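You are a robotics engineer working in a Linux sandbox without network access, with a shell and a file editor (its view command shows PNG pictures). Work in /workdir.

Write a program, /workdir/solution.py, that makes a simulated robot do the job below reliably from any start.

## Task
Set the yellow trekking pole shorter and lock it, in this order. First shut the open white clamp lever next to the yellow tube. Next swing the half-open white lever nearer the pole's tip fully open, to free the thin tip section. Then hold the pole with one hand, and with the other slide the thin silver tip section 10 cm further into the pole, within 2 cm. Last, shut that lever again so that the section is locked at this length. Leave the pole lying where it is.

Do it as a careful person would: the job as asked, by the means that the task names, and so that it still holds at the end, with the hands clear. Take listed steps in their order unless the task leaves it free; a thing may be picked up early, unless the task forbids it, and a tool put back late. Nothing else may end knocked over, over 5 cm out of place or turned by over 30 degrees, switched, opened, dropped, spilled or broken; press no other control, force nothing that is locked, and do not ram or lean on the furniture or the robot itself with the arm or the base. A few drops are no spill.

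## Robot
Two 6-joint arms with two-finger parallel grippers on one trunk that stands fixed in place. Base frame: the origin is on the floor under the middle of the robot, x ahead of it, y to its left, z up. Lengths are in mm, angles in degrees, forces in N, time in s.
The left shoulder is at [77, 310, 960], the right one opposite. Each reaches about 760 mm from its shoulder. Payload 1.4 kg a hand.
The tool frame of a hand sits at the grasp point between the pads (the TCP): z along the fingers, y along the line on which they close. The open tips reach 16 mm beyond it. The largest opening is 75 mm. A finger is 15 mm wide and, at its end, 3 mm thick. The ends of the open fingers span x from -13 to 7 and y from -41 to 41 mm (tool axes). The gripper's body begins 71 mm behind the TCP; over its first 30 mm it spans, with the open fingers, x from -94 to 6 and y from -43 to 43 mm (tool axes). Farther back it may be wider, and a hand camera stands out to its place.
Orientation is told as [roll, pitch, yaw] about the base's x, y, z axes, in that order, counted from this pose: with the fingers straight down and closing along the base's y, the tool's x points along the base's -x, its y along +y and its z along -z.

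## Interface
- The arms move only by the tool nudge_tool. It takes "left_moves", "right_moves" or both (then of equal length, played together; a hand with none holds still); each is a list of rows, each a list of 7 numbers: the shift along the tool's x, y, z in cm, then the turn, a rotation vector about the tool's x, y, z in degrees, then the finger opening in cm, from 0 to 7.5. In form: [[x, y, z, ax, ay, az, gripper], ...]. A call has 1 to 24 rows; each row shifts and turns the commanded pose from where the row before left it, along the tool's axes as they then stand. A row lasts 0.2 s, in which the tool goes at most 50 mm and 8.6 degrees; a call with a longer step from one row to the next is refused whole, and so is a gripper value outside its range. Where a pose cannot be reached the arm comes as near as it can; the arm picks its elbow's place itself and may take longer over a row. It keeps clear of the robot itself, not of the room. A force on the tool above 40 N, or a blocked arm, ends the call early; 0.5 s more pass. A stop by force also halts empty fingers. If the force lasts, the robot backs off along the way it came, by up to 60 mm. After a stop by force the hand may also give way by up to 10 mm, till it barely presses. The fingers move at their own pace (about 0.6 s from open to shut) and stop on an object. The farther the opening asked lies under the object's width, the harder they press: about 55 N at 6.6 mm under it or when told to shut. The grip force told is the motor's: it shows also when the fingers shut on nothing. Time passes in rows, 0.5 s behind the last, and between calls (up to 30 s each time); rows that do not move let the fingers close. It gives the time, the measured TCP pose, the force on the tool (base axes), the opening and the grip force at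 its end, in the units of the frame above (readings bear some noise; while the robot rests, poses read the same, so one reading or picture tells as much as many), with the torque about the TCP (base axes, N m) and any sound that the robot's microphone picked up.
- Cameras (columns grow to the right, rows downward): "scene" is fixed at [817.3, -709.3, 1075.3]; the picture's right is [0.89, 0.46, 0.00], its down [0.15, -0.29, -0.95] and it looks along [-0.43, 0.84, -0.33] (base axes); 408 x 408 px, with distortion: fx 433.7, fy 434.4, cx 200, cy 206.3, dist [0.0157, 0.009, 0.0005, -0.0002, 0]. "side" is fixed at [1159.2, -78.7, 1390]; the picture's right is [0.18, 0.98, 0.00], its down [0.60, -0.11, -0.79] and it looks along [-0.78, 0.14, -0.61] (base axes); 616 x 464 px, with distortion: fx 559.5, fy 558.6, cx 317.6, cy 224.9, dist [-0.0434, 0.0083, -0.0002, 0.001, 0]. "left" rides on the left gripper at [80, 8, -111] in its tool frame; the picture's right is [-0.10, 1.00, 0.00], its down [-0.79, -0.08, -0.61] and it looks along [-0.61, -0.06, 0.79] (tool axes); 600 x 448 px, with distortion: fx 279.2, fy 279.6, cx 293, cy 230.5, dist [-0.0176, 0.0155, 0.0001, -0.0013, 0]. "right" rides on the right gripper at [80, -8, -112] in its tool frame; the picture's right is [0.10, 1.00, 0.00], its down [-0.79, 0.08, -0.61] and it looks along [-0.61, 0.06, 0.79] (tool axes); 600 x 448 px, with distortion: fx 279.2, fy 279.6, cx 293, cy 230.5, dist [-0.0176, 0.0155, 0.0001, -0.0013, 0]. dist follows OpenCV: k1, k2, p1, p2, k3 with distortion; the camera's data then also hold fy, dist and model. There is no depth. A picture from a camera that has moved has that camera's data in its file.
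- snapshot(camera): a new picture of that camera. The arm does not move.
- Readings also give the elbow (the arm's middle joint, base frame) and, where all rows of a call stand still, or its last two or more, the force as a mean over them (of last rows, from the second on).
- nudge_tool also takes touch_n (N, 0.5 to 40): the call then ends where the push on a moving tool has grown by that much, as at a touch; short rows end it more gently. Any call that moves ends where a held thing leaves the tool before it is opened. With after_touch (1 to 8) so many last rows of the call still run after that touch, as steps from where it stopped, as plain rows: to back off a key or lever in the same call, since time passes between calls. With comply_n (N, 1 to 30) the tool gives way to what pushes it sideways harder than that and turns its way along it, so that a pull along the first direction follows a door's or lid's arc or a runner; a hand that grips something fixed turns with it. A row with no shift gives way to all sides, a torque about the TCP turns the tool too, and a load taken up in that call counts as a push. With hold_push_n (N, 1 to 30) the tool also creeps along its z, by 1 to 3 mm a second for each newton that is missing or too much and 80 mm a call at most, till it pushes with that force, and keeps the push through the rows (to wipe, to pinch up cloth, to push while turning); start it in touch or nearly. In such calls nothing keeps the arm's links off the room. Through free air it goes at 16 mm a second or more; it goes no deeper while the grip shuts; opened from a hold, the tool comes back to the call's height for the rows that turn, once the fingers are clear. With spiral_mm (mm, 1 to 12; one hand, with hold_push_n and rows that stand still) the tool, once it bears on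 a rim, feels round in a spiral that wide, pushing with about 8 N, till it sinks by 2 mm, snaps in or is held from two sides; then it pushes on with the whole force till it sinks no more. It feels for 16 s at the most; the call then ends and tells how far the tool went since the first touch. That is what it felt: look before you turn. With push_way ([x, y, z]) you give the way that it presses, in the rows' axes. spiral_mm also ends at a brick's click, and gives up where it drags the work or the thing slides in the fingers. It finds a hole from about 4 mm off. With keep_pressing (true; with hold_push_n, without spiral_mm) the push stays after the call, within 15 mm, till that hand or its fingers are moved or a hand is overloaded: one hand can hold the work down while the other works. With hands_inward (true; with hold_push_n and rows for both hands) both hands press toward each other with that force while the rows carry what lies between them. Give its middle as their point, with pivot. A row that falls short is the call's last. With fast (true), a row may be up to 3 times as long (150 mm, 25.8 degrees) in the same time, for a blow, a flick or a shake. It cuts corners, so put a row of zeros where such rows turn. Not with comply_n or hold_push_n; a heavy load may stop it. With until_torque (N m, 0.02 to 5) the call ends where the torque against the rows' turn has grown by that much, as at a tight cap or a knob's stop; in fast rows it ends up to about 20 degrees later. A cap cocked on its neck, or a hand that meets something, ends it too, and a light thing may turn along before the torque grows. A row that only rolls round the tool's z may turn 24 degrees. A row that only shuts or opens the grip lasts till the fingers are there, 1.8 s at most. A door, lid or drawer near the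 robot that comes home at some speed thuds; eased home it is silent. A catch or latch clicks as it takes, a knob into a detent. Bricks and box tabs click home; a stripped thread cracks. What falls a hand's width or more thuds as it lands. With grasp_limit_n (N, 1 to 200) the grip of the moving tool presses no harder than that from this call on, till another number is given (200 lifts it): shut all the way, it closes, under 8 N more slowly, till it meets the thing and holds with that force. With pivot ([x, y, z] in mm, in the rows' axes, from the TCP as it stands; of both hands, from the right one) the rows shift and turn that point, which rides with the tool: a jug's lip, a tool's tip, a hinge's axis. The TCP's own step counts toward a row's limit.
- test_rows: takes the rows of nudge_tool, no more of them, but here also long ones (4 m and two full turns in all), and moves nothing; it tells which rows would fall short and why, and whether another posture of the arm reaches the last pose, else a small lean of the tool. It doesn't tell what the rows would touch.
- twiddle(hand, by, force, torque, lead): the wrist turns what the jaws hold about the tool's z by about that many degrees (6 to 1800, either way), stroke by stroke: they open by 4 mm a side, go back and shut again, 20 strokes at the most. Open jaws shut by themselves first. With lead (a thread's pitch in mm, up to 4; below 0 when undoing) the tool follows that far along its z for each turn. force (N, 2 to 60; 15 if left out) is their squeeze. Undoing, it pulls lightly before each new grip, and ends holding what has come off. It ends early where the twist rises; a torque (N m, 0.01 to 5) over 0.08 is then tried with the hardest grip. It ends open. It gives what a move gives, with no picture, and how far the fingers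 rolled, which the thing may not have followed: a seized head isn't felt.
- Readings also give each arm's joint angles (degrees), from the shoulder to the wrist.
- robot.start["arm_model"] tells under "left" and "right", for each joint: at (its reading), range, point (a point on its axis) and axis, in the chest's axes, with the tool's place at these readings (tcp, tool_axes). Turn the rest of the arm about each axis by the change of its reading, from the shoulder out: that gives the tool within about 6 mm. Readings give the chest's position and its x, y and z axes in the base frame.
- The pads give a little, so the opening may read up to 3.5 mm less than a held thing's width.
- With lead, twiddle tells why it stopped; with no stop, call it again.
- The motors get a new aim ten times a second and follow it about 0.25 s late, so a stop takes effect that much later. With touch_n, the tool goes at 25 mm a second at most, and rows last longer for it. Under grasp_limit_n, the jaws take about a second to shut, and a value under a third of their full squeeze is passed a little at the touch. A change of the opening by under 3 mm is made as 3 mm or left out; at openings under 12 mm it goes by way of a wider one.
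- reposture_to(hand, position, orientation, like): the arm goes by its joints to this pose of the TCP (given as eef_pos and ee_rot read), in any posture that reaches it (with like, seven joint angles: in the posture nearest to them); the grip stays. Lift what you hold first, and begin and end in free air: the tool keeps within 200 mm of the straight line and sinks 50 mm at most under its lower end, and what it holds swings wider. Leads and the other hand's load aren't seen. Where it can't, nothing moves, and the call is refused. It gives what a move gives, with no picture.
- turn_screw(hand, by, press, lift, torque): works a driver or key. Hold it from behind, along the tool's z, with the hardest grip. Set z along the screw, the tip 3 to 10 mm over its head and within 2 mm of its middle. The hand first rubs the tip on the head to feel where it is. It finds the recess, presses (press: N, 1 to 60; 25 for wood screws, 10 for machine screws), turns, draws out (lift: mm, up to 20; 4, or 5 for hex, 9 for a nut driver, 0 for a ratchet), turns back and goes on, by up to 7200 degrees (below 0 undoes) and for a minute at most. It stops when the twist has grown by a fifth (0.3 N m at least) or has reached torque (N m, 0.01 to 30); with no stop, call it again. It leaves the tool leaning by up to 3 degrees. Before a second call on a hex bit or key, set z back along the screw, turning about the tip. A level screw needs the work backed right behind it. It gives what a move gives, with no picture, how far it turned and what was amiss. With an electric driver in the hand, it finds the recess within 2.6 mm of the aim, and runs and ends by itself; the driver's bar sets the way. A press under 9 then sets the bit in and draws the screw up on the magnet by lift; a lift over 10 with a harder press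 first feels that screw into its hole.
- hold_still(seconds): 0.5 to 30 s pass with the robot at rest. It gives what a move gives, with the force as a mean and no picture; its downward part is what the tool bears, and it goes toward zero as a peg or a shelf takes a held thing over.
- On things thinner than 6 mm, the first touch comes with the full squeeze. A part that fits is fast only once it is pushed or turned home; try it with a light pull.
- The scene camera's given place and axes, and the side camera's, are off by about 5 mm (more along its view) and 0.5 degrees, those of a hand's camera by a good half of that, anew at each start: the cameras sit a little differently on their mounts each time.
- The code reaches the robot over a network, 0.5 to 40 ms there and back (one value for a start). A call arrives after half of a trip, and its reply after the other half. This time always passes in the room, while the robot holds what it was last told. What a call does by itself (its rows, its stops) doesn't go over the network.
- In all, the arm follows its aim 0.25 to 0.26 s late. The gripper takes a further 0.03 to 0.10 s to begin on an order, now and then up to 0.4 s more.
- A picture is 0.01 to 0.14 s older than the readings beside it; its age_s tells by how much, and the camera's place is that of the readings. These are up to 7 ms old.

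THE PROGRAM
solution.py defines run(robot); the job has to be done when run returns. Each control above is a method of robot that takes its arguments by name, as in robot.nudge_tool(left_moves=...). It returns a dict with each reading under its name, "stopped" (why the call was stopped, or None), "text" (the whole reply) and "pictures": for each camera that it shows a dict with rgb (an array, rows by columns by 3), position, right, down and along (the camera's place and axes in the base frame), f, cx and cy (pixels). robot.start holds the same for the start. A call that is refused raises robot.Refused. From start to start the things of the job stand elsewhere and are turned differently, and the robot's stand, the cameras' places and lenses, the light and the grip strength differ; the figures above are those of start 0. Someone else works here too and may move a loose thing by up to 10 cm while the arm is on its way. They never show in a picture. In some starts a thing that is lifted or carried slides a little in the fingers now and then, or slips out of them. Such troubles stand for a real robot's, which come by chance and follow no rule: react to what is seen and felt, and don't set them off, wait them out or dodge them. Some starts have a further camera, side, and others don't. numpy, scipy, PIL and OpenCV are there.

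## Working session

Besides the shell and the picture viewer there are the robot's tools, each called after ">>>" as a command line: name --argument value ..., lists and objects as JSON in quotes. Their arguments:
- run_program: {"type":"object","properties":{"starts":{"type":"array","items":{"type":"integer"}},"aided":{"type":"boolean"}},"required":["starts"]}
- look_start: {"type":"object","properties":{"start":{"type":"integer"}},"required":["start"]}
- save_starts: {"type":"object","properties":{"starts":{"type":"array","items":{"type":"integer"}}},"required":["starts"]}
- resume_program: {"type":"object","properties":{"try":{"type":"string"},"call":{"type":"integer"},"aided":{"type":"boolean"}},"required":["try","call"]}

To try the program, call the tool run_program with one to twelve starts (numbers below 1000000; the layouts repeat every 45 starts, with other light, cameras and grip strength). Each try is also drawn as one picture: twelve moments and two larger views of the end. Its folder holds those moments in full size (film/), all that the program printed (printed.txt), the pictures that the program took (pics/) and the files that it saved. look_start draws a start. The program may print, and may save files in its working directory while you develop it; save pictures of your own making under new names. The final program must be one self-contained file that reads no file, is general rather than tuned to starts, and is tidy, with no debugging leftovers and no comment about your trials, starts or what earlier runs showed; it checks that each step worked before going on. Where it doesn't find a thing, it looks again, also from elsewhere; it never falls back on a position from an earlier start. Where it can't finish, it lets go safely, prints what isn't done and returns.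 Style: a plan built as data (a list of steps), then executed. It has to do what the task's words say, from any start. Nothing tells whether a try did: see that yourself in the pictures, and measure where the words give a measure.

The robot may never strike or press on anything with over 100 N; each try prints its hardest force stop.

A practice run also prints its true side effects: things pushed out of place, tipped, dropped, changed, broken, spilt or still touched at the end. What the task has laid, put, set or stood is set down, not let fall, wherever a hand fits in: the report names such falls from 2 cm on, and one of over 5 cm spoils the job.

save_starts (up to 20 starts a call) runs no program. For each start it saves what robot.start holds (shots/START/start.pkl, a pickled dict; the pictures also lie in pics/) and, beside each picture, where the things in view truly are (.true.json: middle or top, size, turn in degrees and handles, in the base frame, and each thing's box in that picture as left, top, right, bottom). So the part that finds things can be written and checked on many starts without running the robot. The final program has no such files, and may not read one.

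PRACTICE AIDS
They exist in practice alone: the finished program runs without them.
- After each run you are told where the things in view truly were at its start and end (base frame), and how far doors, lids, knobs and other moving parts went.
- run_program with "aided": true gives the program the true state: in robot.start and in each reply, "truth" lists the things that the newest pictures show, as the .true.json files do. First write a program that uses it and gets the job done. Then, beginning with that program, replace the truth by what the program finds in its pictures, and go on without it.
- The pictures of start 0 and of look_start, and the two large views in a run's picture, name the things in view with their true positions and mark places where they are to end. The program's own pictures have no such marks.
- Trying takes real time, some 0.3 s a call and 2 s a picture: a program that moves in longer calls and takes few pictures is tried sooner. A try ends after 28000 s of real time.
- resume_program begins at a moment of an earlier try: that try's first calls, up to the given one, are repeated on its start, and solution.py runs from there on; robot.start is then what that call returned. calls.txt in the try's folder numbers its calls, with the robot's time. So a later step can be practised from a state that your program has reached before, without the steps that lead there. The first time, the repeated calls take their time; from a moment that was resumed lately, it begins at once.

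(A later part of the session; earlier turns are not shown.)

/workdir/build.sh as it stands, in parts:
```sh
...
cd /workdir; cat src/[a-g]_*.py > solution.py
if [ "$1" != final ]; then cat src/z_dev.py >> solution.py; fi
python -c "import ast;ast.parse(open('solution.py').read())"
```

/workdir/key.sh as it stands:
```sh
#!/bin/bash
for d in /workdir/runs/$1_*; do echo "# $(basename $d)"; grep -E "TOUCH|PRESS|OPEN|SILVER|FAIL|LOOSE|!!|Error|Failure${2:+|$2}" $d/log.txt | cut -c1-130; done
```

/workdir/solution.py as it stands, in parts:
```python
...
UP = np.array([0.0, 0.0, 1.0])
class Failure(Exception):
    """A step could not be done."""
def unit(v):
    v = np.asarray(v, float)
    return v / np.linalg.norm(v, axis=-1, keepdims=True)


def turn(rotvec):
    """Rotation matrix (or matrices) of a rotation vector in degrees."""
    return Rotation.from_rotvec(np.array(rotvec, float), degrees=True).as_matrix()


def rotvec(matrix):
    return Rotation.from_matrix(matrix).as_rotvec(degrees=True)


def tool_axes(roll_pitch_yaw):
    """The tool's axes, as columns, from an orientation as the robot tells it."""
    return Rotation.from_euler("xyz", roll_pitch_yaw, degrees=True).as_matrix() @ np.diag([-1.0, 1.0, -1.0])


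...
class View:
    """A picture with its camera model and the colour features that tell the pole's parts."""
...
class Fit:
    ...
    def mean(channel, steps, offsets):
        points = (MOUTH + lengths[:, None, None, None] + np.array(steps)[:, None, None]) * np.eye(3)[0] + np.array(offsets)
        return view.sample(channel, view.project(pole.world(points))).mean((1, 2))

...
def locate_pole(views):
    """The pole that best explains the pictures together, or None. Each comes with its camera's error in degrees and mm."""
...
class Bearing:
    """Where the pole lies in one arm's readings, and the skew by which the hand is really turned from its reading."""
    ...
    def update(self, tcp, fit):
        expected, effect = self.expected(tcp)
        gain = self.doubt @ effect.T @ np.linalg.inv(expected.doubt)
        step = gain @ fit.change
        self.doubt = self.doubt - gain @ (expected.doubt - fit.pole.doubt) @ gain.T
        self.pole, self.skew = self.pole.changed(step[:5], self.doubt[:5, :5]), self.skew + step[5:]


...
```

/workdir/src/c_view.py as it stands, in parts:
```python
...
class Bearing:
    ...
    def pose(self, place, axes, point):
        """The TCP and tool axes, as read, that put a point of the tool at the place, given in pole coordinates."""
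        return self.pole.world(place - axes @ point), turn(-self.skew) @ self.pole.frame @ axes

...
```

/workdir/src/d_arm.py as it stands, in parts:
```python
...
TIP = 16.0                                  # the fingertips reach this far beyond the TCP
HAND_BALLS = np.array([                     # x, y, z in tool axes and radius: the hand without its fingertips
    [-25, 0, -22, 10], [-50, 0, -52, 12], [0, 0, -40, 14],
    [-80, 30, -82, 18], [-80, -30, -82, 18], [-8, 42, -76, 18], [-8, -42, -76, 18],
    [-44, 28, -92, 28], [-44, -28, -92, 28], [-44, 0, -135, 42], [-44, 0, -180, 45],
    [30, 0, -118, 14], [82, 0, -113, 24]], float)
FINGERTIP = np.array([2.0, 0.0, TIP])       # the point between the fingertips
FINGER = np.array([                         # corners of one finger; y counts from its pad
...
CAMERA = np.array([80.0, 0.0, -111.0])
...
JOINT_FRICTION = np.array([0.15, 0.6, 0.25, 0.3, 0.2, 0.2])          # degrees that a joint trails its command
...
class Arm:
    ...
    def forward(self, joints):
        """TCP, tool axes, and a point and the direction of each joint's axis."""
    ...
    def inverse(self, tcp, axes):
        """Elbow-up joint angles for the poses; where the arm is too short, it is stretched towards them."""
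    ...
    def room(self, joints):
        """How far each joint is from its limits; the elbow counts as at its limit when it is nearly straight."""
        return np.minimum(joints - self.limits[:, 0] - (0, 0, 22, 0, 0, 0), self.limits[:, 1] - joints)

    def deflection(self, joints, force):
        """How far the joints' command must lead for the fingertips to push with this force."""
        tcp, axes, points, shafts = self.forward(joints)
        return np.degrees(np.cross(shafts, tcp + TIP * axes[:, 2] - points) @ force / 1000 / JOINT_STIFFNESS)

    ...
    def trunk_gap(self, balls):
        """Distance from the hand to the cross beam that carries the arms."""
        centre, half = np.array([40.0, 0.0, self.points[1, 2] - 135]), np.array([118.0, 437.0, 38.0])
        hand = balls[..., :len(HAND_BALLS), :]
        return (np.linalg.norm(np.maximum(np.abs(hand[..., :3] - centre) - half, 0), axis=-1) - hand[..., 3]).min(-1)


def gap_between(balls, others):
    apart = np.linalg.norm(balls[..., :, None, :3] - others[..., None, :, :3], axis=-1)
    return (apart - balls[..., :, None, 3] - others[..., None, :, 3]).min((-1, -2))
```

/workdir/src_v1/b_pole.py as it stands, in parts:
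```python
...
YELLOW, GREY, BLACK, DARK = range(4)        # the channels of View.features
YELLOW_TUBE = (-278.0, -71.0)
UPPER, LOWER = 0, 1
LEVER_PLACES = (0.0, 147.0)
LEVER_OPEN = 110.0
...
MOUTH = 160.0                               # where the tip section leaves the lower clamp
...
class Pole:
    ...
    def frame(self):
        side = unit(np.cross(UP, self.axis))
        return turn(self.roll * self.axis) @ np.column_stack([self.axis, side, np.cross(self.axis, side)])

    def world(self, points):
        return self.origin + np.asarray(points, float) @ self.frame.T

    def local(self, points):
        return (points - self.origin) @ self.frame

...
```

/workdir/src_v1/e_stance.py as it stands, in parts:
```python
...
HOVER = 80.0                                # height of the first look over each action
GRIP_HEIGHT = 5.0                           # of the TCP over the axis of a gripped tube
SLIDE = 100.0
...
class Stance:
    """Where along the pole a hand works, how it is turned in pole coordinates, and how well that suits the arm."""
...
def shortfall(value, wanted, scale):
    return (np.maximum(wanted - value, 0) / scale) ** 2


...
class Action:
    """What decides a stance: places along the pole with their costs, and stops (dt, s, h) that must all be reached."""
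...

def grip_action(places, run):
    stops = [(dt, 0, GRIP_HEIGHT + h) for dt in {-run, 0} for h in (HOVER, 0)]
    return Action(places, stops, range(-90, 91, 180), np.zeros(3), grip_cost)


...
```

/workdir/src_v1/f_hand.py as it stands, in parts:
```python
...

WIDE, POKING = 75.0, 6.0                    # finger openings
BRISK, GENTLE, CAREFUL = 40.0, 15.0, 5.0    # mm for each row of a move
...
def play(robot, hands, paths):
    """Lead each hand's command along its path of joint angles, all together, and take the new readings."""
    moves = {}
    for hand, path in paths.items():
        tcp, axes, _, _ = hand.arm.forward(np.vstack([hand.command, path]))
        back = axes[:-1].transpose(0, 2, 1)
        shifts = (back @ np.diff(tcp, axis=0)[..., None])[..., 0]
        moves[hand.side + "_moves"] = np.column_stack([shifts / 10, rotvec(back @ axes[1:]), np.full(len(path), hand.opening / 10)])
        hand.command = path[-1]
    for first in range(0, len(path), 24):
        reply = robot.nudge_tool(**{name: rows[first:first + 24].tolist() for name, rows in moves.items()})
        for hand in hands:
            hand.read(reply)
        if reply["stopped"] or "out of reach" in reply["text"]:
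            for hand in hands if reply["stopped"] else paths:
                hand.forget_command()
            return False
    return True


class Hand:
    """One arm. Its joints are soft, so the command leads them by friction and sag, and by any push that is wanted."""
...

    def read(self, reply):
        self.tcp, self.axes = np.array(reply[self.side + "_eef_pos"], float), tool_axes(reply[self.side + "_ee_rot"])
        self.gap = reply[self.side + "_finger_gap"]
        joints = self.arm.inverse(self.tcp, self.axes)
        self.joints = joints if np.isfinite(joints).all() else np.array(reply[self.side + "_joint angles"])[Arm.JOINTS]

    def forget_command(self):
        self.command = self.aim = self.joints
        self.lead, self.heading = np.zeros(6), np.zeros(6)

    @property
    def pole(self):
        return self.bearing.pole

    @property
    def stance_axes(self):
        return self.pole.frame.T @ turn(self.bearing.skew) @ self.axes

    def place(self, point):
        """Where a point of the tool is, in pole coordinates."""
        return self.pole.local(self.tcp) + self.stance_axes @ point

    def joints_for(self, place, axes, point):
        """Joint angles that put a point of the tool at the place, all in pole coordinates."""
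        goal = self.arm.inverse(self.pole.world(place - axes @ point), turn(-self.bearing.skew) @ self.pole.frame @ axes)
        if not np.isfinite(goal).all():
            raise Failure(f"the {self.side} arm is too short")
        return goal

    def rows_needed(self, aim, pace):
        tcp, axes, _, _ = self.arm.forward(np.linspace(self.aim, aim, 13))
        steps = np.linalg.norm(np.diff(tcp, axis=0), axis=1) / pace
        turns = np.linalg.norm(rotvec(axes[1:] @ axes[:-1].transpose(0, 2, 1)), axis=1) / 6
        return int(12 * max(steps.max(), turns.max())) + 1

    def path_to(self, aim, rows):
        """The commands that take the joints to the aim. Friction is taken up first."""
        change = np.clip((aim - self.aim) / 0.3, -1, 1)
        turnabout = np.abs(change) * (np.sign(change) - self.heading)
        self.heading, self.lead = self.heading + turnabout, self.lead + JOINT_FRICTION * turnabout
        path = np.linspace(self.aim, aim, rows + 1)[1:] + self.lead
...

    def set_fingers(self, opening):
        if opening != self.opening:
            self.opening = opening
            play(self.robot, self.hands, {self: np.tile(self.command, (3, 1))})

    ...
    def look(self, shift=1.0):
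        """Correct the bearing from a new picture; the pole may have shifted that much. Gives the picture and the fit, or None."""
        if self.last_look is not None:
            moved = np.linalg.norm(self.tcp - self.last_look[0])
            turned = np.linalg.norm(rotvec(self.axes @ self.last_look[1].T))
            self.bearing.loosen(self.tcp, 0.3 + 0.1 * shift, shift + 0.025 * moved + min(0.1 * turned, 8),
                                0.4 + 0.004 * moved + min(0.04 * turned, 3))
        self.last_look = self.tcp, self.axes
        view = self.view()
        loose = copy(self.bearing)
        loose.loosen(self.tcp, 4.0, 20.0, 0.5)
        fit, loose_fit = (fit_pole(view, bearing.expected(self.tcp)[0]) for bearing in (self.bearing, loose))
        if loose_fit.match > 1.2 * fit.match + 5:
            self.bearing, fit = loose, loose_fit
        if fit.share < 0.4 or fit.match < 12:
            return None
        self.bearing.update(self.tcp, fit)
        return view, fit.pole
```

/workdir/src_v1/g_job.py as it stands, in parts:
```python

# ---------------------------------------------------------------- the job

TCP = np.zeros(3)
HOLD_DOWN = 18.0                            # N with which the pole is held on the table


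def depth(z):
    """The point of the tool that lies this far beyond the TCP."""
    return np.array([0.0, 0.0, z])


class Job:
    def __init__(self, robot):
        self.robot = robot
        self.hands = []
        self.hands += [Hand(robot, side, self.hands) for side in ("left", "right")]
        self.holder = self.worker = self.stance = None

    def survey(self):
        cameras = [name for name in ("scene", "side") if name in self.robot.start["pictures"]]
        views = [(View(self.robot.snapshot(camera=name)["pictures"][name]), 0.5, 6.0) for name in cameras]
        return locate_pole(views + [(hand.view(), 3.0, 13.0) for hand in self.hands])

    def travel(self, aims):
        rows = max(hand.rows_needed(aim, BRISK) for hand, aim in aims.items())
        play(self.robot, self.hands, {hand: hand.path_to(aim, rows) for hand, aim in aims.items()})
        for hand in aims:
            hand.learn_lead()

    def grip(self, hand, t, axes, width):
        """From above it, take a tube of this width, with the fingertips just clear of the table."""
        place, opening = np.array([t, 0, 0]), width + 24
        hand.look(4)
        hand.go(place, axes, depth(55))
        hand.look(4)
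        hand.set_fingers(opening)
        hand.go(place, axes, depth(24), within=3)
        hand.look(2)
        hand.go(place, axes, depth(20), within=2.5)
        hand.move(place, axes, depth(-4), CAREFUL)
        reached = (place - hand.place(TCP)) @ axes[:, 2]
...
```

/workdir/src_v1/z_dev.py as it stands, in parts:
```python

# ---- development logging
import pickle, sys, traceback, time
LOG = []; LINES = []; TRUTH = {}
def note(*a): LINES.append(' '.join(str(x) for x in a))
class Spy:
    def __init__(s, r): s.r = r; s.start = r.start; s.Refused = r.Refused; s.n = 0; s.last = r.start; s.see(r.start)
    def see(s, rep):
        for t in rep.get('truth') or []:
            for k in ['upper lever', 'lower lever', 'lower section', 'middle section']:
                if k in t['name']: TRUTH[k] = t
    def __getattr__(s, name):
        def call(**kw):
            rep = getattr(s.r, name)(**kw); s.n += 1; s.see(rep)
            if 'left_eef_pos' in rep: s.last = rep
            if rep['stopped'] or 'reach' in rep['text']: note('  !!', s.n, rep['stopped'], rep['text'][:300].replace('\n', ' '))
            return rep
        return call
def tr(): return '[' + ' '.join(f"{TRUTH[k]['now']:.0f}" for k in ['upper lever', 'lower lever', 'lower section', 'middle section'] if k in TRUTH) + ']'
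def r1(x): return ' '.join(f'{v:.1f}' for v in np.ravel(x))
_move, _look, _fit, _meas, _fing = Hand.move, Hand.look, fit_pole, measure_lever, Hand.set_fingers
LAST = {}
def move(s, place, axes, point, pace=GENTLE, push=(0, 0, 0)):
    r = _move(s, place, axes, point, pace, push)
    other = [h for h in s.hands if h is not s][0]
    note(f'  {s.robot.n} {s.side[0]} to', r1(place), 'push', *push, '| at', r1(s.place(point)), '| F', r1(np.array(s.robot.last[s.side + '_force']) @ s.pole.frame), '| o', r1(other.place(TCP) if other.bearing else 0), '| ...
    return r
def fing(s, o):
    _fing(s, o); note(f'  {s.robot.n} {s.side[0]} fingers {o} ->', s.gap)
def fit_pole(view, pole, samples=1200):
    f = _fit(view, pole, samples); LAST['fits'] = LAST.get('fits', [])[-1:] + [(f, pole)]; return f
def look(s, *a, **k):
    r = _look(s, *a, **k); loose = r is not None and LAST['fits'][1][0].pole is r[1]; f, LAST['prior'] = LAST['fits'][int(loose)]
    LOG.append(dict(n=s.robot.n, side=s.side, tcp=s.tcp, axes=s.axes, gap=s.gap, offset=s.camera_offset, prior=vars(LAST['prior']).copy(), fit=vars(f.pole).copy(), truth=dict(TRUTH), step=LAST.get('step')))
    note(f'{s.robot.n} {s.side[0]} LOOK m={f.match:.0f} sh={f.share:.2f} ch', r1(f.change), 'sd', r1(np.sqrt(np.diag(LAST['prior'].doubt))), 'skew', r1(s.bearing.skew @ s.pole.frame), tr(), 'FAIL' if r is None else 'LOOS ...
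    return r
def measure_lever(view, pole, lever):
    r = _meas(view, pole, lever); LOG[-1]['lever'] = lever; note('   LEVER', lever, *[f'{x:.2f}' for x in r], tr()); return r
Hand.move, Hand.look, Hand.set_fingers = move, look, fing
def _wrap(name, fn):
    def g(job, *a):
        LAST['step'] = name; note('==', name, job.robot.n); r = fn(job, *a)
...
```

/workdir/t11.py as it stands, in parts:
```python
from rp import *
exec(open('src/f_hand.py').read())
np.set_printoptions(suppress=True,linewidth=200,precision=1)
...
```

```bash
cd /workdir && python - <<'EOF'
def sub(f, a, b, n=1):
    s=open(f).read(); assert s.count(a)>=1, (f,a); open(f,'w').write(s.replace(a,b) if n==0 else s.replace(a,b,n))
f='src/e_stance.py'
s=open(f).read()
head=s[:s.index('def grip_action')]
open(f,'w').write(head+'''def grip_action(places, runs):
    stops = [(dt, 0, GRIP_HEIGHT + h) for dt in runs for h in (HOVER, 0)]
    return Action(places, stops, range(-90, 91, 180), TCP, grip_cost)


def poke_action(lever, way, overhang):
    stops = [(0, -10, 25 + HOVER), (0, -15 - 38 * way, 60), (0, -15 - 38 * way, 30), (0, -15 + 18 * way, 20)]
    return Action({LEVER_PLACES[lever]: 0}, stops, range(0, 360, 15), FINGERTIP, partial(poke_cost, way=way, overhang=overhang))


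HOLDING = grip_action({-130: 0.6, -160: 0.2, -190: 0, -220: 0, -245: 0.4}, [0])
SLIDING = grip_action({MOUTH + 50: 0.5, MOUTH + 65: 0, MOUTH + 80: 0}, [-10, SLIDE])
SHUTTING = [poke_action(lever, 1, 45) for lever in (UPPER, LOWER)]
OPENING = poke_action(LOWER, -1, 15)


def rate_stances(arm, bearing, action):
    """The best ways for the arm to stand for the action, the best first."""
    options = itertools.product(action.places, action.spins, range(-42, 43, 6), range(-48, 49, 6))
    t, spin, side_lean, lean = np.array(list(options), float).T
    x, y, z = np.eye(3)
    axes = turn(side_lean[:, None] * x) @ turn(lean[:, None] * y) @ turn(spin[:, None] * z) @ np.column_stack([y, x, -z])
    joints = arm.inverse(*bearing.pose(t[:, None, None] * x + np.array(action.stops, float), axes[:, None], action.point))
    fits = (arm.room(joints) > 2).all((1, 2))
    if not fits.any():
        raise Failure("the arms cannot reach the pole as it lies")
    t, side_lean, lean, axes, joints = (values[fits] for values in (t, side_lean, lean, axes, joints))
    pole, balls = bearing.pole, arm.balls(joints)
    hand = balls[..., :len(HAND_BALLS), :]
    handle = [[*pole.world([k, 0, 6]), 24] for k in range(-470, -340, 25)]
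    levers = [[*pole.world([k, s, 30]), 14] for k in LEVER_PLACES for s in (-24, -5)]
    shaft = [[*pole.world([k, 0, 0]), 11] for k in range(-330, 400, 15)]
    cost = (shortfall(arm.room(joints), 16, 5).sum(-1) + shortfall(joints[..., 2], 65, 16)
            + shortfall(arm.trunk_gap(balls), 40, 8)
            + shortfall((hand[..., 2] - hand[..., 3]).min(-1) - pole.origin[2], 8, 4)
            + shortfall(gap_between(hand[..., 2:, :], np.array(handle + levers + shaft)), 20, 5)).max(-1)
    cost += (side_lean / 25) ** 2 + (lean / 22) ** 2 + action.cost(axes) + np.array([action.places[k] for k in t])
    return [Stance(t[k], axes[k], cost[k], balls[k]) for k in np.argsort(cost)[:200]]


def best_beside(stances, other_arm, like=None, unlike=()):
    """The best stance that keeps away from the other arm's balls and is turned like and unlike the given axes, and its cost."""
    apart = gap_between(np.array([stance.balls for stance in stances]), other_arm).min(-1)
    costs = np.array([stance.cost for stance in stances]) + shortfall(apart, 55, 10)
    axes = np.array([stance.axes for stance in stances])
    if like is not None:
        costs += np.linalg.norm(rotvec(axes @ like.T), axis=1) / 120
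    for tried in unlike:
        costs += shortfall(np.linalg.norm(rotvec(axes @ tried.T), axis=1), 45, 25)
    return stances[np.argmin(costs)], costs.min()


def choose_hold(holder, worker, bearing):
    """The stance for holding that leaves the other arm the best ways to work, and that arm's first stance."""
    work = [rate_stances(worker, bearing, action) for action in (SHUTTING[UPPER], OPENING, SLIDING)]
    holds = rate_stances(holder, bearing, HOLDING)[:60]
    hold = min(holds, key=lambda hold: hold.cost + sum(best_beside(stances, hold.balls[-1])[1] for stances in work))
    return hold, best_beside(work[0], hold.balls[-1])[0]


def viewpoints(arm, bearing, axes, other_arm, sights, aslant):
    """Places for the open fingertips, well apart and the best first, from which the camera sees the sights (t, s, h, worth)."""
    sights = np.array(sights, float)
    lowest = 60 + 42 * abs(axes[2, 1])
    places = np.array(list(itertools.product(np.arange(sights[:, 0].min() - 40, sights[:, 0].max() + 41, 12), range(-84, 85, 12),
                                             lowest + np.array([0, 15, 35, 60, 90]))))
    rays = sights[:, :3] - (places + axes @ (CAMERA - FINGERTIP))[:, None]
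    x, y, z = np.moveaxis(rays @ axes, -1, 0)
    down, aside = np.degrees(np.arctan2(-x, z)), np.degrees(np.arctan2(np.abs(y), np.hypot(x, z)))
    seen = np.clip(np.minimum.reduce([down, 55 - down, np.maximum(np.minimum(39 - aside, 29 - down), 13 - aside)]) / 5, 0, 1)
    slant = np.abs(unit(rays)) @ (aslant, aslant / 2, 0)
    worth = (seen * (1 + slant) / np.linalg.norm(rays, axis=-1)) @ sights[:, 3]
    joints = arm.inverse(*bearing.pose(places, axes, FINGERTIP))
    balls = arm.balls(joints)
    worth /= 1 + (shortfall(arm.room(joints), 8, 2).sum(-1) + shortfall(gap_between(balls, other_arm), 50, 15)
                  + shortfall(arm.trunk_gap(balls), 35, 8))
    while True:
        best = places[np.argmax(worth)]
        worth *= 1 - 0.7 * np.exp(-((places - best) ** 2).sum(1) / 40 ** 2)
        yield best
''')
sub('src/d_arm.py','FINGERTIP = np.array','TCP = np.zeros(3)\nFINGERTIP = np.array')
f='src/f_hand.py'
sub(f,'WIDE, POKING = 75.0, 6.0 ','WIDE, POKING = 75.0, 8.0 ')
sub(f,'''        if reply["stopped"] or "out of reach" in reply["text"]:
            for hand in hands if reply["stopped"] else paths:
                hand.forget_command()
            return False
    return True
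''','''        if reply["stopped"]:
            for hand in hands:
                hand.forget_command()
            raise Failure(reply["stopped"])
        if "out of reach" in reply["text"]:
            for hand in paths:
                hand.forget_command()
            return
''')
s=open(f).read()
s=s[:s.index('    def read(self, reply):')]+'''    def read(self, reply):
        self.tcp, self.axes = np.array(reply[self.side + "_eef_pos"], float), tool_axes(reply[self.side + "_ee_rot"])
        self.gap = reply[self.side + "_finger_gap"]
        self.joints = self.arm.inverse(self.tcp, self.axes)

    def forget_command(self):
        self.command = self.aim = self.joints
        self.lead, self.heading = np.zeros(6), np.zeros(6)

    @property
    def pole(self):
        return self.bearing.pole

    @property
    def stance_axes(self):
        return self.pole.frame.T @ turn(self.bearing.skew) @ self.axes

    def place(self, point):
        """Where a point of the tool is, in pole coordinates."""
        return self.pole.local(self.tcp) + self.stance_axes @ point

    def joints_for(self, place, axes, point):
        return self.arm.inverse(*self.bearing.pose(np.array(place, float), axes, point))

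    def rows_needed(self, aim, pace):
        tcp, axes, _, _ = self.arm.forward(np.linspace(self.aim, aim, 13))
        steps = np.linalg.norm(np.diff(tcp, axis=0), axis=1) / pace
        turns = np.linalg.norm(rotvec(axes[1:] @ axes[:-1].transpose(0, 2, 1)), axis=1) / 6
        return int(12 * max(steps.max(), turns.max())) + 1

    def path_to(self, aim, rows):
        """The commands that take the joints to the aim. Friction is taken up first."""
        change = np.clip((aim - self.aim) / 0.3, -1, 1)
        turnabout = np.abs(change) * (np.sign(change) - self.heading)
        self.heading, self.lead = self.heading + turnabout, self.lead + JOINT_FRICTION * turnabout
        path = np.linspace(self.aim, aim, rows + 1)[1:] + self.lead
        self.aim = aim
        return np.clip(path, self.arm.limits[:, 0] + 0.5, self.arm.limits[:, 1] - 0.5)

    def learn_lead(self):
        """In free air, what the joints fall short of their aim is sag and friction."""
        self.lead, self.aim = self.command - self.joints, self.joints

    def drive(self, aim, pace):
        play(self.robot, self.hands, {self: self.path_to(aim, self.rows_needed(aim, pace))})

    def move(self, place, axes, point, pace=GENTLE):
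        """Move a point of the tool to a place in pole coordinates without correcting, as where something may be touched."""
        self.drive(self.joints_for(place, axes, point), pace)

    def go(self, place, axes, point, pace=GENTLE, within=6.0):
        """Move through free air, and correct until the point is that near to the place."""
        for _ in range(5):
            self.move(place, axes, point, pace)
            self.learn_lead()
            if np.linalg.norm(self.place(point) - place) < within:
                return
        if np.linalg.norm(self.place(point) - place) > within + 12:
            raise Failure(f"the {self.side} hand is kept from its place")

    def press(self, force):
        """Bear down, 2 N at a time, on what the hand touches. Yields the force after each step."""
        touching = self.aim
        for push in np.linspace(0, force, int(np.ceil(force / 2)) + 1)[1:]:
            self.drive(touching + self.arm.deflection(touching, -push * UP), GENTLE)
            yield push

    def give(self):
        """How many mm the arm gives for each newton that it bears down."""
        return np.linalg.norm(self.arm.forward(self.joints + self.arm.deflection(self.joints, -UP))[0] - self.tcp)

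'''+s[s.index('    def set_fingers'):]
open(f,'w').write(s)
sub(f,'''Gives the picture and the fit, or None."""''','''Gives the picture and the pole in it."""''')
sub(f,'''        if fit.share < 0.4 or fit.match < 12:
            return None
''','''        if fit.share < 0.4 or fit.match < 8:
            raise Failure(f"the {self.side} camera does not show the pole where it should be")
''')
sub(f,'''    def press(self, force):''','''    def press(self, force):''')
open('src/g_job.py','w').write('''

# ---------------------------------------------------------------- the job

ATTEMPTS = 4
HOLD_DOWN = 18.0                            # N with which the pole is held on the table
LOOKOUTS = [(250, 240, 1020), (370, 330, 1010), (300, 150, 990), (240, 420, 980)]      # the left hand's; the right mirrors it


def depth(z):
    """The point of the tool that lies this far beyond the TCP."""
    return np.array([0.0, 0.0, z])


def lowest_tip(axes):
    """The point of the nearly shut fingertips that touches a level surface."""
    corners = np.array(list(itertools.product((-2, 6), (-POKING / 2 - 2, POKING / 2 + 2), [TIP])))
    weights = np.exp(-(corners - FINGERTIP) @ axes[2] / 2)
    return weights @ corners / weights.sum()


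class Job:
    """The steps of the job. Each checks its own result and raises Failure if it is wrong."""

    def __init__(self, robot):
        self.robot = robot
        self.hands = []
        self.hands += [Hand(robot, side, self.hands) for side in ("left", "right")]
        self.holder = self.worker = self.stance = self.wanted_silver = None
        self.holding = False
        self.setting, self.failed_stances = {}, []
        self.lookouts = itertools.cycle(LOOKOUTS)

    def believe(self, **setting):
        self.setting.update(setting)
        self.worker.bearing.pole = replace(self.worker.pole, **setting)

    def travel(self, aims):
        rows = max(hand.rows_needed(aim, BRISK) for hand, aim in aims.items())
        play(self.robot, self.hands, {hand: hand.path_to(aim, rows) for hand, aim in aims.items()})
        for hand in aims:
            hand.learn_lead()

    def stand_back(self):
        """Take both hands up to new places from which to look."""
        lookout = np.array(next(self.lookouts), float)
        self.travel({hand: hand.arm.inverse(lookout * (1, side, 1), tool_axes((0, 0, 0))) for hand, side in zip(self.hands, (1, -1))})

    def survey(self):
        cameras = [name for name in ("scene", "side") if name in self.robot.start["pictures"]]
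        views = [(View(self.robot.snapshot(camera=name)["pictures"][name]), 0.5, 6.0) for name in cameras]
        pole = locate_pole(views + [(hand.view(), 3.0, 13.0) for hand in self.hands], self.setting)
        if pole is None:
            raise Failure("no camera shows the yellow pole")
        return pole

    def feel_down(self, hand, place, axes, opening, touching, reach):
        """Come down over the place, looking on the way, until the fingers, opened for touching, rest on something.

        That should be when the TCP is the reach away from the place. Gives how much sooner it was.
        """
        hand.look(4)
        hand.go(place, axes, depth(55))
        hand.look(4)
        hand.set_fingers(opening)
        hand.go(place, axes, depth(reach + 22), within=3)
        hand.look(2)
        hand.set_fingers(touching)
        hand.go(place, axes, depth(reach + 18), within=2.5)
        hand.move(place, axes, depth(reach - 14), CAREFUL)
        sooner = (place - hand.place(TCP)) @ axes[:, 2] - reach
        note("   TOUCH", r1(sooner), r1(axes[:, 2]), r1(axes[:, 0]))
        return sooner

    def grip(self, hand, place, axes, height, width):
        hand.go(place, axes, depth(height), CAREFUL, 2.5)
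        hand.set_fingers(0)
        if not width - 3.5 < hand.gap < width + 2.5:
            raise Failure(f"the {hand.side} hand did not get hold of the tube")

    def release(self, hand):
        """Stop pushing, let go of any tube and rise clear."""
        if hand.bearing is None or hand.place(TCP)[2] > HOVER:
            return
        place, axes = hand.place(TCP), hand.stance_axes
        hand.move(place, axes, TCP, GENTLE)
        if hand.opening == 0:
            hand.set_fingers(hand.gap + 24)
            hand.move(place, axes, depth(30))
        hand.go(hand.place(TCP) * (1, 1, 0) + (HOVER + 15) * UP, axes, TCP, within=12)
        hand.set_fingers(WIDE)

    def hold_pole(self):
        pole = self.survey()
        self.worker, self.holder = worker, holder = self.hands if pole.axis[1] > 0 else self.hands[::-1]
        for hand in self.hands:
            hand.bearing, hand.last_look, hand.opening = Bearing(pole), None, WIDE
        hold, first = choose_hold(holder.arm, worker.arm, holder.bearing)
        place, opening = np.array([hold.t, 0, 0]), YELLOW_WIDTH + 24
        self.travel({holder: holder.joints_for(place + (GRIP_HEIGHT + HOVER) * UP, hold.axes, TCP),
                     worker: worker.joints_for((first.t, -10, 45 + HOVER), first.axes, FINGERTIP)})
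        low_finger = opening / 2 * abs(hold.axes[2, 1])
        table = low_finger + self.feel_down(holder, place, hold.axes, opening, opening, low_finger)
        self.grip(holder, place, hold.axes, table + max(2.0, GRIP_HEIGHT - low_finger), YELLOW_WIDTH)
        holder.move(holder.place(TCP), holder.stance_axes, TCP, CAREFUL)
        for _ in holder.press(min(HOLD_DOWN, 90 / holder.give())):
            pass
        worker.bearing.pole = replace(worker.pole, bare_from=hold.t + 60)
        self.holding = True

    def choose(self, action):
        worker = self.worker
        stances = rate_stances(worker.arm, worker.bearing, action)
        self.stance = best_beside(stances, self.holder.arm.balls(self.holder.joints), worker.stance_axes, self.failed_stances)[0]

    def views_of(self, sights, aslant, shift):
        """Yields pictures of the sights, each from another place, and the pole in them."""
        worker, axes = self.worker, self.stance.axes
        for place in viewpoints(worker.arm, worker.bearing, axes, self.holder.arm.balls(self.holder.joints), sights, aslant):
            worker.go(place, axes, FINGERTIP, BRISK, 10)
            worker.set_fingers(WIDE)
            yield worker.look(shift)

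    def lever_views(self, lever, shift):
        t = LEVER_PLACES[lever]
        sights = [(t + dt, s, h, 1.0) for dt in (-10, 10) for s, h in ((-30, 42), (-20, 12), (0, 30), (16, 10))]
        return self.views_of(sights + [(t + dt, 0, 0, 0.25) for dt in range(-90, 91, 15)], 2.0, shift)

    def stand_over(self, action):
        """Take up a stance over a lever."""
        self.choose(action)
        self.worker.opening = WIDE
        self.worker.go((self.stance.t, -10, 25 + HOVER), self.stance.axes, FINGERTIP, BRISK, 12)
        self.worker.look()

    def lever_stands_at(self, lever, wanted):
        self.believe(levers=tuple(wanted if k == lever else angle for k, angle in enumerate(self.worker.pole.levers)))
        for view, pole in itertools.islice(self.lever_views(lever, 3), 2):
            angle, _, quality = measure_lever(view, pole, lever)
        return abs(angle - wanted) <= 15

    def shut_lever(self, lever):
        worker, t = self.worker, LEVER_PLACES[lever]
        self.stand_over(SHUTTING[lever])
        measure_lever(*next(self.lever_views(lever, 1)), lever)
        axes, tip = self.stance.axes, lowest_tip(self.stance.axes)
        worker.set_fingers(POKING)
        worker.go((t, -53, 60), axes, FINGERTIP)
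        worker.go((t, -53, 30), axes, tip, within=3)
        worker.move((t, 4, 30), axes, tip, 2 * CAREFUL)
        note("   SWEPT", r1(worker.place(tip) - (t, 0, 0)), peek())
        for s, above, force in ((-1, 42, 6), (1, 32, 16)):
            worker.move(worker.place(tip) * (1, 1, 0) + (0, -2, above), axes, tip)
            worker.go((t, s, above), axes, tip, within=2.5)
            worker.move((t, s + 1, 18), axes, tip, CAREFUL)
            note("   PRESS 0", r1(worker.place(tip) - (t, 0, 0)), peek())
            for push in worker.press(force):
                note("   PRESS", push, r1(worker.place(tip) - (t, 0, 0)), peek())
                if worker.place(tip)[1] > 9 or abs(worker.place(tip)[0] - t) > 9:
                    break
        worker.move(worker.place(tip) + 15 * UP, axes, tip)
        worker.go((t, 0, 60), axes, FINGERTIP, within=10)
        if not self.lever_stands_at(lever, 0.0):
            note("   NOT SHUT")

    def open_lever(self, lever):
        worker, t = self.worker, LEVER_PLACES[lever]
        self.stand_over(OPENING)
        measure_lever(*next(self.lever_views(lever, 1)), lever)
        axes = self.stance.axes
        worker.set_fingers(POKING)
        worker.go((t, 25, 60), axes, FINGERTIP)
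        worker.go((t, 25, 25), axes, FINGERTIP, within=3)
        for s, h in ((4, 25), (-10, 30), (-28, 32)):
            worker.move((t, s, h), axes, FINGERTIP, CAREFUL)
        note("   OPEN", r1(worker.place(FINGERTIP) - (t, 0, 0)), r1(axes[:, 0]), peek())
        worker.move((t, -4, 36), axes, FINGERTIP)
        worker.move((t, 0, 60), axes, FINGERTIP)
        if not self.lever_stands_at(lever, LEVER_OPEN):
            note("   NOT OPEN")

    def gauge(self):
        """The length of the bare tip tube: as seen once if that is what was expected, else as seen twice."""
        expected = [self.worker.pole.silver]
        end = MOUTH + expected[0]
        sights = [(t, 0, 0, 1.0) for t in (115, 130, 145, 160, 175, end - 25, end - 10, end, end + 10, end + 25)]
        for view, pole in itertools.islice(self.views_of(sights + [(end + t, 0, 0, 0.4) for t in (60, 80, 95)], 0.0, 4), 5):
            silver, margin = measure_silver(view, pole)
            note("   SILVER", silver, r1(10 * margin), tr())
            if margin > 0.25:
                agreeing = [length for length in expected if abs(length - silver) < 9]
                if agreeing:
                    self.believe(silver=np.mean([silver, agreeing[-1]]))
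                    return self.worker.pole.silver
                expected.append(silver)
        raise Failure("the length of the tip section cannot be seen")

    def push_tip(self, distance):
        """Grip the tip section and slide it in by the distance, or until it meets resistance."""
        worker, holder, axes, silver = self.worker, self.holder, self.stance.axes, self.worker.pole.silver
        place = np.array([min(self.stance.t + distance, MOUTH + silver - 20), 0, 0])
        opening = TIP_WIDTH + 24 * (1 - abs(axes[2, 1]))
        worker.go(place + (GRIP_HEIGHT + HOVER) * UP, axes, TCP, BRISK)
        sooner = self.feel_down(worker, place, axes, opening, POKING, TIP + 6)
        if sooner < -11:
            raise Failure("the fingers did not meet the tip section")
        place -= sooner * axes[:, 2]
        worker.go(place, axes, depth(TIP + 15), within=4)
        worker.set_fingers(opening)
        self.grip(worker, place, axes, 8.5 + 4 * abs(axes[2, 1]), TIP_WIDTH)
        aim, done = worker.place(TCP), 0.0
        start, held = aim[0], holder.place(TCP)[0]
        for _ in range(9):
            aim[0] -= np.clip(distance - done, -25, 25)
            worker.move(aim, axes, TCP, 2 * CAREFUL)
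            done = start - worker.place(TCP)[0] + holder.place(TCP)[0] - held
            self.believe(silver=silver - done)
            if abs(distance - done) < 3 or abs(aim[0] - worker.place(TCP)[0]) > 32:
                break
        note("   SLID", r1(done), peek())
        self.release(worker)

    def slide_in(self, distance):
        self.choose(SLIDING)
        silver = self.gauge()
        if self.wanted_silver is None:
            self.wanted_silver = silver - distance
        for _ in range(3):
            if abs(silver - self.wanted_silver) > 9:
                self.push_tip(silver - self.wanted_silver)
                silver = self.gauge()
        if abs(silver - self.wanted_silver) > 15:
            raise Failure(f"the tip section is {silver - self.wanted_silver:.0f} mm from its place")

    def let_go(self):
        self.holding = False
        self.release(self.worker)
        self.release(self.holder)

    def recover(self):
        """Let go and stand back, so that the next attempt begins afresh and in another stance."""
        if self.stance is not None:
            self.failed_stances.append(self.stance.axes)
        for action in (self.let_go, self.let_go, self.stand_back):
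            try:
                action()
            except (Failure, self.robot.Refused) as trouble:
                print(f"Trouble in withdrawing: {trouble}")

    def carry_out(self, step):
        """Try the step until it works. Gives whether it did."""
        self.stance, self.failed_stances = None, []
        for _ in range(ATTEMPTS):
            try:
                if step.needs_hold and not self.holding:
                    self.hold_pole()
                step.action(self, *step.arguments)
                return True
            except (Failure, self.robot.Refused) as trouble:
                print(f"Could not {step.name}: {trouble}")
                self.recover()
        return False


@dataclass
class Step:
    name: str
    action: object
    arguments: tuple = ()
    needs_hold: bool = True


PLAN = [
    Step("take hold of the pole", Job.hold_pole, needs_hold=False),
    Step("shut the upper lever", Job.shut_lever, (UPPER,)),
    Step("open the lower lever", Job.open_lever, (LOWER,)),
    Step("slide the tip section in", Job.slide_in, (SLIDE,)),
    Step("shut the lower lever", Job.shut_lever, (LOWER,)),
    Step("let go of the pole", Job.let_go, needs_hold=False),
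]


def run(robot):
    job = Job(robot)
    for done, step in enumerate(PLAN):
        if not job.carry_out(step):
            print("Not done: " + "; ".join(step.name for step in PLAN[done:]))
            return
    print("The pole is set shorter and locked.")
''')
sub('src/b_pole.py','YELLOW_TUBE = (-278.0, -71.0)\n','YELLOW_TUBE = (-278.0, -71.0)\nYELLOW_WIDTH, TIP_WIDTH = 18.0, 14.0\n')
open('src/z_dev.py','w').write('''

# ---- development logging
import pickle, sys, traceback, time, builtins
LOG = []; LINES = []; TRUTH = {}; LAST = {}
def note(*a): LINES.append(' '.join(str(x) for x in a))
def print(*a): builtins.print(str(a[0])[:150]); note('PRINT', *a)
class Spy:
    def __init__(s, r): s.r = r; s.start = r.start; s.Refused = r.Refused; s.n = 0; s.last = r.start; s.see(r.start); LAST['spy'] = s
    def see(s, rep):
        for t in rep.get('truth') or []:
            for k in ['upper lever', 'lower lever', 'lower section', 'middle section']:
                if k in t['name'] and 'eight' in t['name']: TRUTH[k] = t
    def __getattr__(s, name):
        def call(**kw):
            rep = getattr(s.r, name)(**kw); s.n += 1; s.see(rep)
            if 'left_eef_pos' in rep: s.last = rep
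            if rep['stopped'] or 'reach' in rep['text']: note('  !!', s.n, rep['text'][:200].replace('\\n', ' '))
            for w in ('click', 'thud', 'sound', 'crack'):
                if w in rep['text']: note('  SOUND', s.n, rep['text'][max(0, rep['text'].index(w) - 30):][:80].replace('\\n', ' ')); break
            return rep
        return call
def tr(): return '[' + ' '.join(f"{TRUTH[k]['now']:.0f}" for k in ['upper lever', 'lower lever', 'lower section', 'middle section'] if k in TRUTH) + ']'
PEEK = False
def peek():
    if not PEEK or not TRUTH: return ''
    LAST['spy'].snapshot(camera='scene'); return tr()
def r1(x): return ' '.join(f'{v:.1f}' for v in np.ravel(x))
_move, _look, _fit, _meas, _fing, _sil = Hand.move, Hand.look, fit_pole, measure_lever, Hand.set_fingers, measure_silver
def move(s, place, axes, point, pace=GENTLE):
    _move(s, place, axes, point, pace)
    other = [h for h in s.hands if h is not s][0]
    note(f'  {s.robot.n} {s.side[0]} to', r1(place), '| at', r1(s.place(point)), '| F', r1(np.array(s.robot.last[s.side + '_force']) @ s.pole.frame), '| o', r1(other.place(TCP) if other.bearing else 0), '| dq', r1(s.command - s.joints))
def fing(s, o):
    n = s.robot.n; _fing(s, o)
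    if s.robot.n > n: note(f'  {s.robot.n} {s.side[0]} fingers {o:.0f} ->', s.gap)
def fit_pole(view, pole, samples=1200):
    f = _fit(view, pole, samples); LAST['fits'] = LAST.get('fits', [])[-1:] + [(f, pole)]; return f
def look(s, *a, **k):
    r = None
    try:
        r = _look(s, *a, **k); return r
    finally:
        loose = r is not None and LAST['fits'][1][0].pole is r[1]; f, prior = LAST['fits'][int(loose)]
        LOG.append(dict(n=s.robot.n, side=s.side, tcp=s.tcp, axes=s.axes, gap=s.gap, offset=s.camera_offset, prior=vars(prior).copy(), fit=vars(f.pole).copy(), truth=dict(TRUTH), step=LAST.get('step'), ok=r is not None))
        note(f'{s.robot.n} {s.side[0]} LOOK m={f.match:.0f} sh={f.share:.2f} ch', r1(f.change), 'sd', r1(np.sqrt(np.diag(prior.doubt))), 'skew', r1(s.bearing.skew @ s.pole.frame), tr(), 'FAIL' if r is None else 'LOOSE' if loose else '')
def measure_lever(view, pole, lever):
    r = _meas(view, pole, lever); LOG[-1]['lever'] = lever; note('   LEVER', lever, *[f'{x:.2f}' for x in r], tr(), 'view', r1(unit(pole.local(view.eye) - (LEVER_PLACES[lever], 0, 20)))); return r
def measure_silver(view, pole):
    LOG[-1]['silver'] = True; return _sil(view, pole)
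Hand.move, Hand.look, Hand.set_fingers = move, look, fing
_choose = Job.choose
def choose(job, action):
    _choose(job, action); note('   STANCE', job.stance.t, 'c', r1(job.stance.cost), 'x', r1(job.stance.axes[:, 0]), 'z', r1(job.stance.axes[:, 2]))
Job.choose = choose
def _wrap(name, fn):
    def g(job, *a):
        LAST['step'] = name; note('==', name, job.robot.n); return fn(job, *a)
    return g
PLAN = [replace(p, action=_wrap(p.name, p.action)) for p in PLAN]
_run = run
def run(robot):
    try: _run(Spy(robot))
    except Exception: note(traceback.format_exc()); builtins.print(traceback.format_exc()[-160:])
    open('log.txt', 'w').write('\\n'.join(LINES)); pickle.dump(LOG, open('looks.pkl', 'wb'))
''')
open('key.sh','w').write('''#!/bin/bash
for d in /workdir/runs/$1_*; do echo "# $(basename $d)"; grep -E "${2:-TOUCH|SLID|SILVER|NOT}|FAIL|LOOSE|!!|Error|PRINT [CNT][^h]|SOUND" $d/log.txt | cut -c1-130; done
''')
EOF
./build.sh && echo "PEEK = True" >> solution.py
```

```text
(no output)
```

>>> run_program --starts '[10,1]' --aided true

```text
start 10: the program ran to its end; ended at 187 s after 182 calls; force stops 0; side effects: none; picture: runs/016_start10/film.png
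truly, at the start (base frame, mm): pole eight upper lever middle [373.0, 9.0, 742.0], turned to 110.0 degrees (shut 0.0, open 110.0); pole eight lower lever middle [346.0, -136.0, 742.0], turned to 60.0 degrees (shut 0.0, open 110.0); number eight trekking pole middle [443.0, 227.0, 729.0], turned -103.0 degrees; pole eight lower section middle [350.0, -176.0, 721.0], slid to 200.0 (shut 0.0, open 330.0); wrist strap middle [493.0, 430.0, 727.0]; pole eight upper thumb nut middle [376.0, 8.0, 712.0], turned to 360.0 degrees (shut 0.0, open 540.0); pole eight middle section middle [399.0, 34.0, 722.0], slid to 100.0 (shut 0.0, open 340.0); wrist strap middle [582.0, -360.0, 724.0]; spares drawer middle [412.0, -325.0, 593.0], slid to 0.0 (shut 0.0, open 300.0); wrist strap middle [637.0, -204.0, 715.0]
truly, at the end (base frame, mm): pole eight upper lever middle [383.0, 22.0, 735.0], turned to -0.0 degrees (shut 0.0, open 110.0); pole eight lower lever middle [347.0, -120.0, 734.0], turned to -0.0 degrees (shut 0.0, open 110.0); number eight trekking pole middle [444.0, 243.0, 729.0], turned -104.0 degrees; pole eight lower section middle [368.0, -71.0, 721.0], slid to 109.1 (shut 0.0, open 330.0); pole eight upper thumb nut middle [375.0, 25.0, 712.0], turned to 360.0 degrees (shut 0.0, open 540.0); pole eight middle section middle [398.0, 50.0, 722.0], slid to 100.1 (shut 0.0, open 340.0); pole eight lower thumb nut middle [339.0, -118.0, 711.0], turned to 363.0 degrees (shut 0.0, open 540.0); tool drawer middle [412.0, 212.0, 593.0], slid to 0.0 (shut 0.0, open 300.0); wrist strap middle [498.0, 445.0, 727.0]; wrist strap middle [643.0, 21.0, 715.0]; wrist strap middle [664.0, -62.0, 716.0]; wrist strap middle [637.0, -204.0, 715.0]; wrist strap middle [676.0,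 -136.0, 716.0]; wrist strap middle [731.0, -18.0, 730.0]; wrist strap middle [736.0, -95.0, 730.0]; wrist strap middle [582.0, -360.0, 724.0]
truly, parts that move: pole eight upper lever turns from 0 (shut) to 110 (open) degrees: 110 at the start, -0 to 110 on the way, -0 at the end; pole eight lower lever turns from 0 (shut) to 110 (open) degrees: 60 at the start, -0 to 110 on the way, -0 at the end; pole eight lower section slides from 0 (shut) to 330 (open) mm: 200 at the start, 108.4 to 202.4 on the way, 109.1 at the end; pole eight upper thumb nut turns from 0 (shut) to 540 (open) degrees: 360 at the start, 360 to 360 on the way, 360 at the end; pole eight middle section slides from 0 (shut) to 340 (open) mm: 100 at the start, 100 to 100.1 on the way, 100.1 at the end; spares drawer slides from 0 (shut) to 300 (open) mm: 0 at the start, 0 to 0 on the way, 0 at the end; tool drawer slides from 0 (shut) to 300 (open) mm: 0 at the start, 0 to 0 on the way, 0 at the end; pole eight lower thumb nut turns from 0 (shut) to 540 (open) degrees: 360 at the start, 360 to 363.1 on the way, 363 at the end
The pole is set shorter and locked.

start 1: the program ran to its end; ended at 322 s after 302 calls; force stops 1, the hardest at 40 N; side effects: none; picture: runs/016_start1/film.png
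truly, at the start (base frame, mm): pole eight upper lever middle [670.0, -15.0, 742.0], turned to 110.0 degrees (shut 0.0, open 110.0); pole eight lower lever middle [670.0, 132.0, 742.0], turned to 60.0 degrees (shut 0.0, open 110.0); number eight trekking pole middle [642.0, -243.0, 729.0], turned 87.0 degrees; pole eight lower section middle [659.0, 171.0, 721.0], slid to 200.0 (shut 0.0, open 330.0); pole eight middle section middle [649.0, -45.0, 722.0], slid to 100.0 (shut 0.0, open 340.0); wrist strap middle [630.0, -452.0, 727.0]
truly, at the end (base frame, mm): pole eight upper lever middle [488.0, -8.0, 735.0], turned to -0.0 degrees (shut 0.0, open 110.0); pole eight lower lever middle [454.0, 135.0, 734.0], turned to -0.0 degrees (shut 0.0, open 110.0); number eight trekking pole middle [534.0, -232.0, 729.0], turned 103.0 degrees; pole eight lower section middle [459.0, 81.0, 721.0], slid to 107.4 (shut 0.0, open 330.0); pole eight upper thumb nut middle [496.0, -7.0, 712.0], turned to 360.0 degrees (shut 0.0, open 540.0); pole eight middle section middle [487.0, -39.0, 722.0], slid to 100.2 (shut 0.0, open 340.0); wrist strap middle [579.0, -437.0, 725.0]; tool drawer middle [588.0, -338.0, 593.0], slid to 0.0 (shut 0.0, open 300.0); wrist strap middle [779.0, -107.0, 715.0]; number one trekking pole middle [775.0, 184.0, 732.0], turned 92.0 degrees; number two trekking pole middle [815.0, 187.0, 732.0], turned 92.0 degrees; wrist strap middle [818.0, -19.0, 730.0]; wrist strap middle [862.0, -86.0, 716.0]; pole one middle section middle [769.0, 309.0, 726.0], slid to 27.0 (shut 0.0, open 340.0); number three trekking pole middle [852.0, 192.0, 733.0], turned 92.0 degrees; pole one lower section middle [768.0, 325.0, 726.0], slid to -0.0 (shut 0.0, open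 330.0)
truly, parts that move: pole eight upper lever turns from 0 (shut) to 110 (open) degrees: 110 at the start, -0 to 110 on the way, -0 at the end; pole eight lower lever turns from 0 (shut) to 110 (open) degrees: 60 at the start, -0 to 110 on the way, -0 at the end; pole eight lower section slides from 0 (shut) to 330 (open) mm: 200 at the start, 107.4 to 200.1 on the way, 107.4 at the end; pole eight middle section slides from 0 (shut) to 340 (open) mm: 100 at the start, 100 to 100.2 on the way, 100.2 at the end; tool drawer slides from 0 (shut) to 300 (open) mm: 0 at the start, 0 to 0 on the way, 0 at the end; pole eight upper thumb nut turns from 0 (shut) to 540 (open) degrees: 360 at the start, 360 to 360 on the way, 360 at the end; pole one middle section slides from 0 (shut) to 340 (open) mm: 27 at the start, 27 to 27 on the way, 27 at the end; pole one lower section slides from 0 (shut) to 330 (open) mm: -0 at the start, -0 to -0 on the way, -0 at the end
Could not shut the upper lever: row 1 steps farther than a row can; nothing moved
Trouble in withdrawing: row 1 steps farther than a row can; nothing moved
Trouble in withdrawing: the left hand is kept from its place
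Trouble in withdrawing: stopped in row 6 (left hand): the force on the tool passed its limit at 40 N (the readings are from after the stop); the comma
Could not shut the upper lever: stopped in row 1 (left hand): the arm was blocked; the commanded pose is now the measured one
The pole is set shorter and locked.
```

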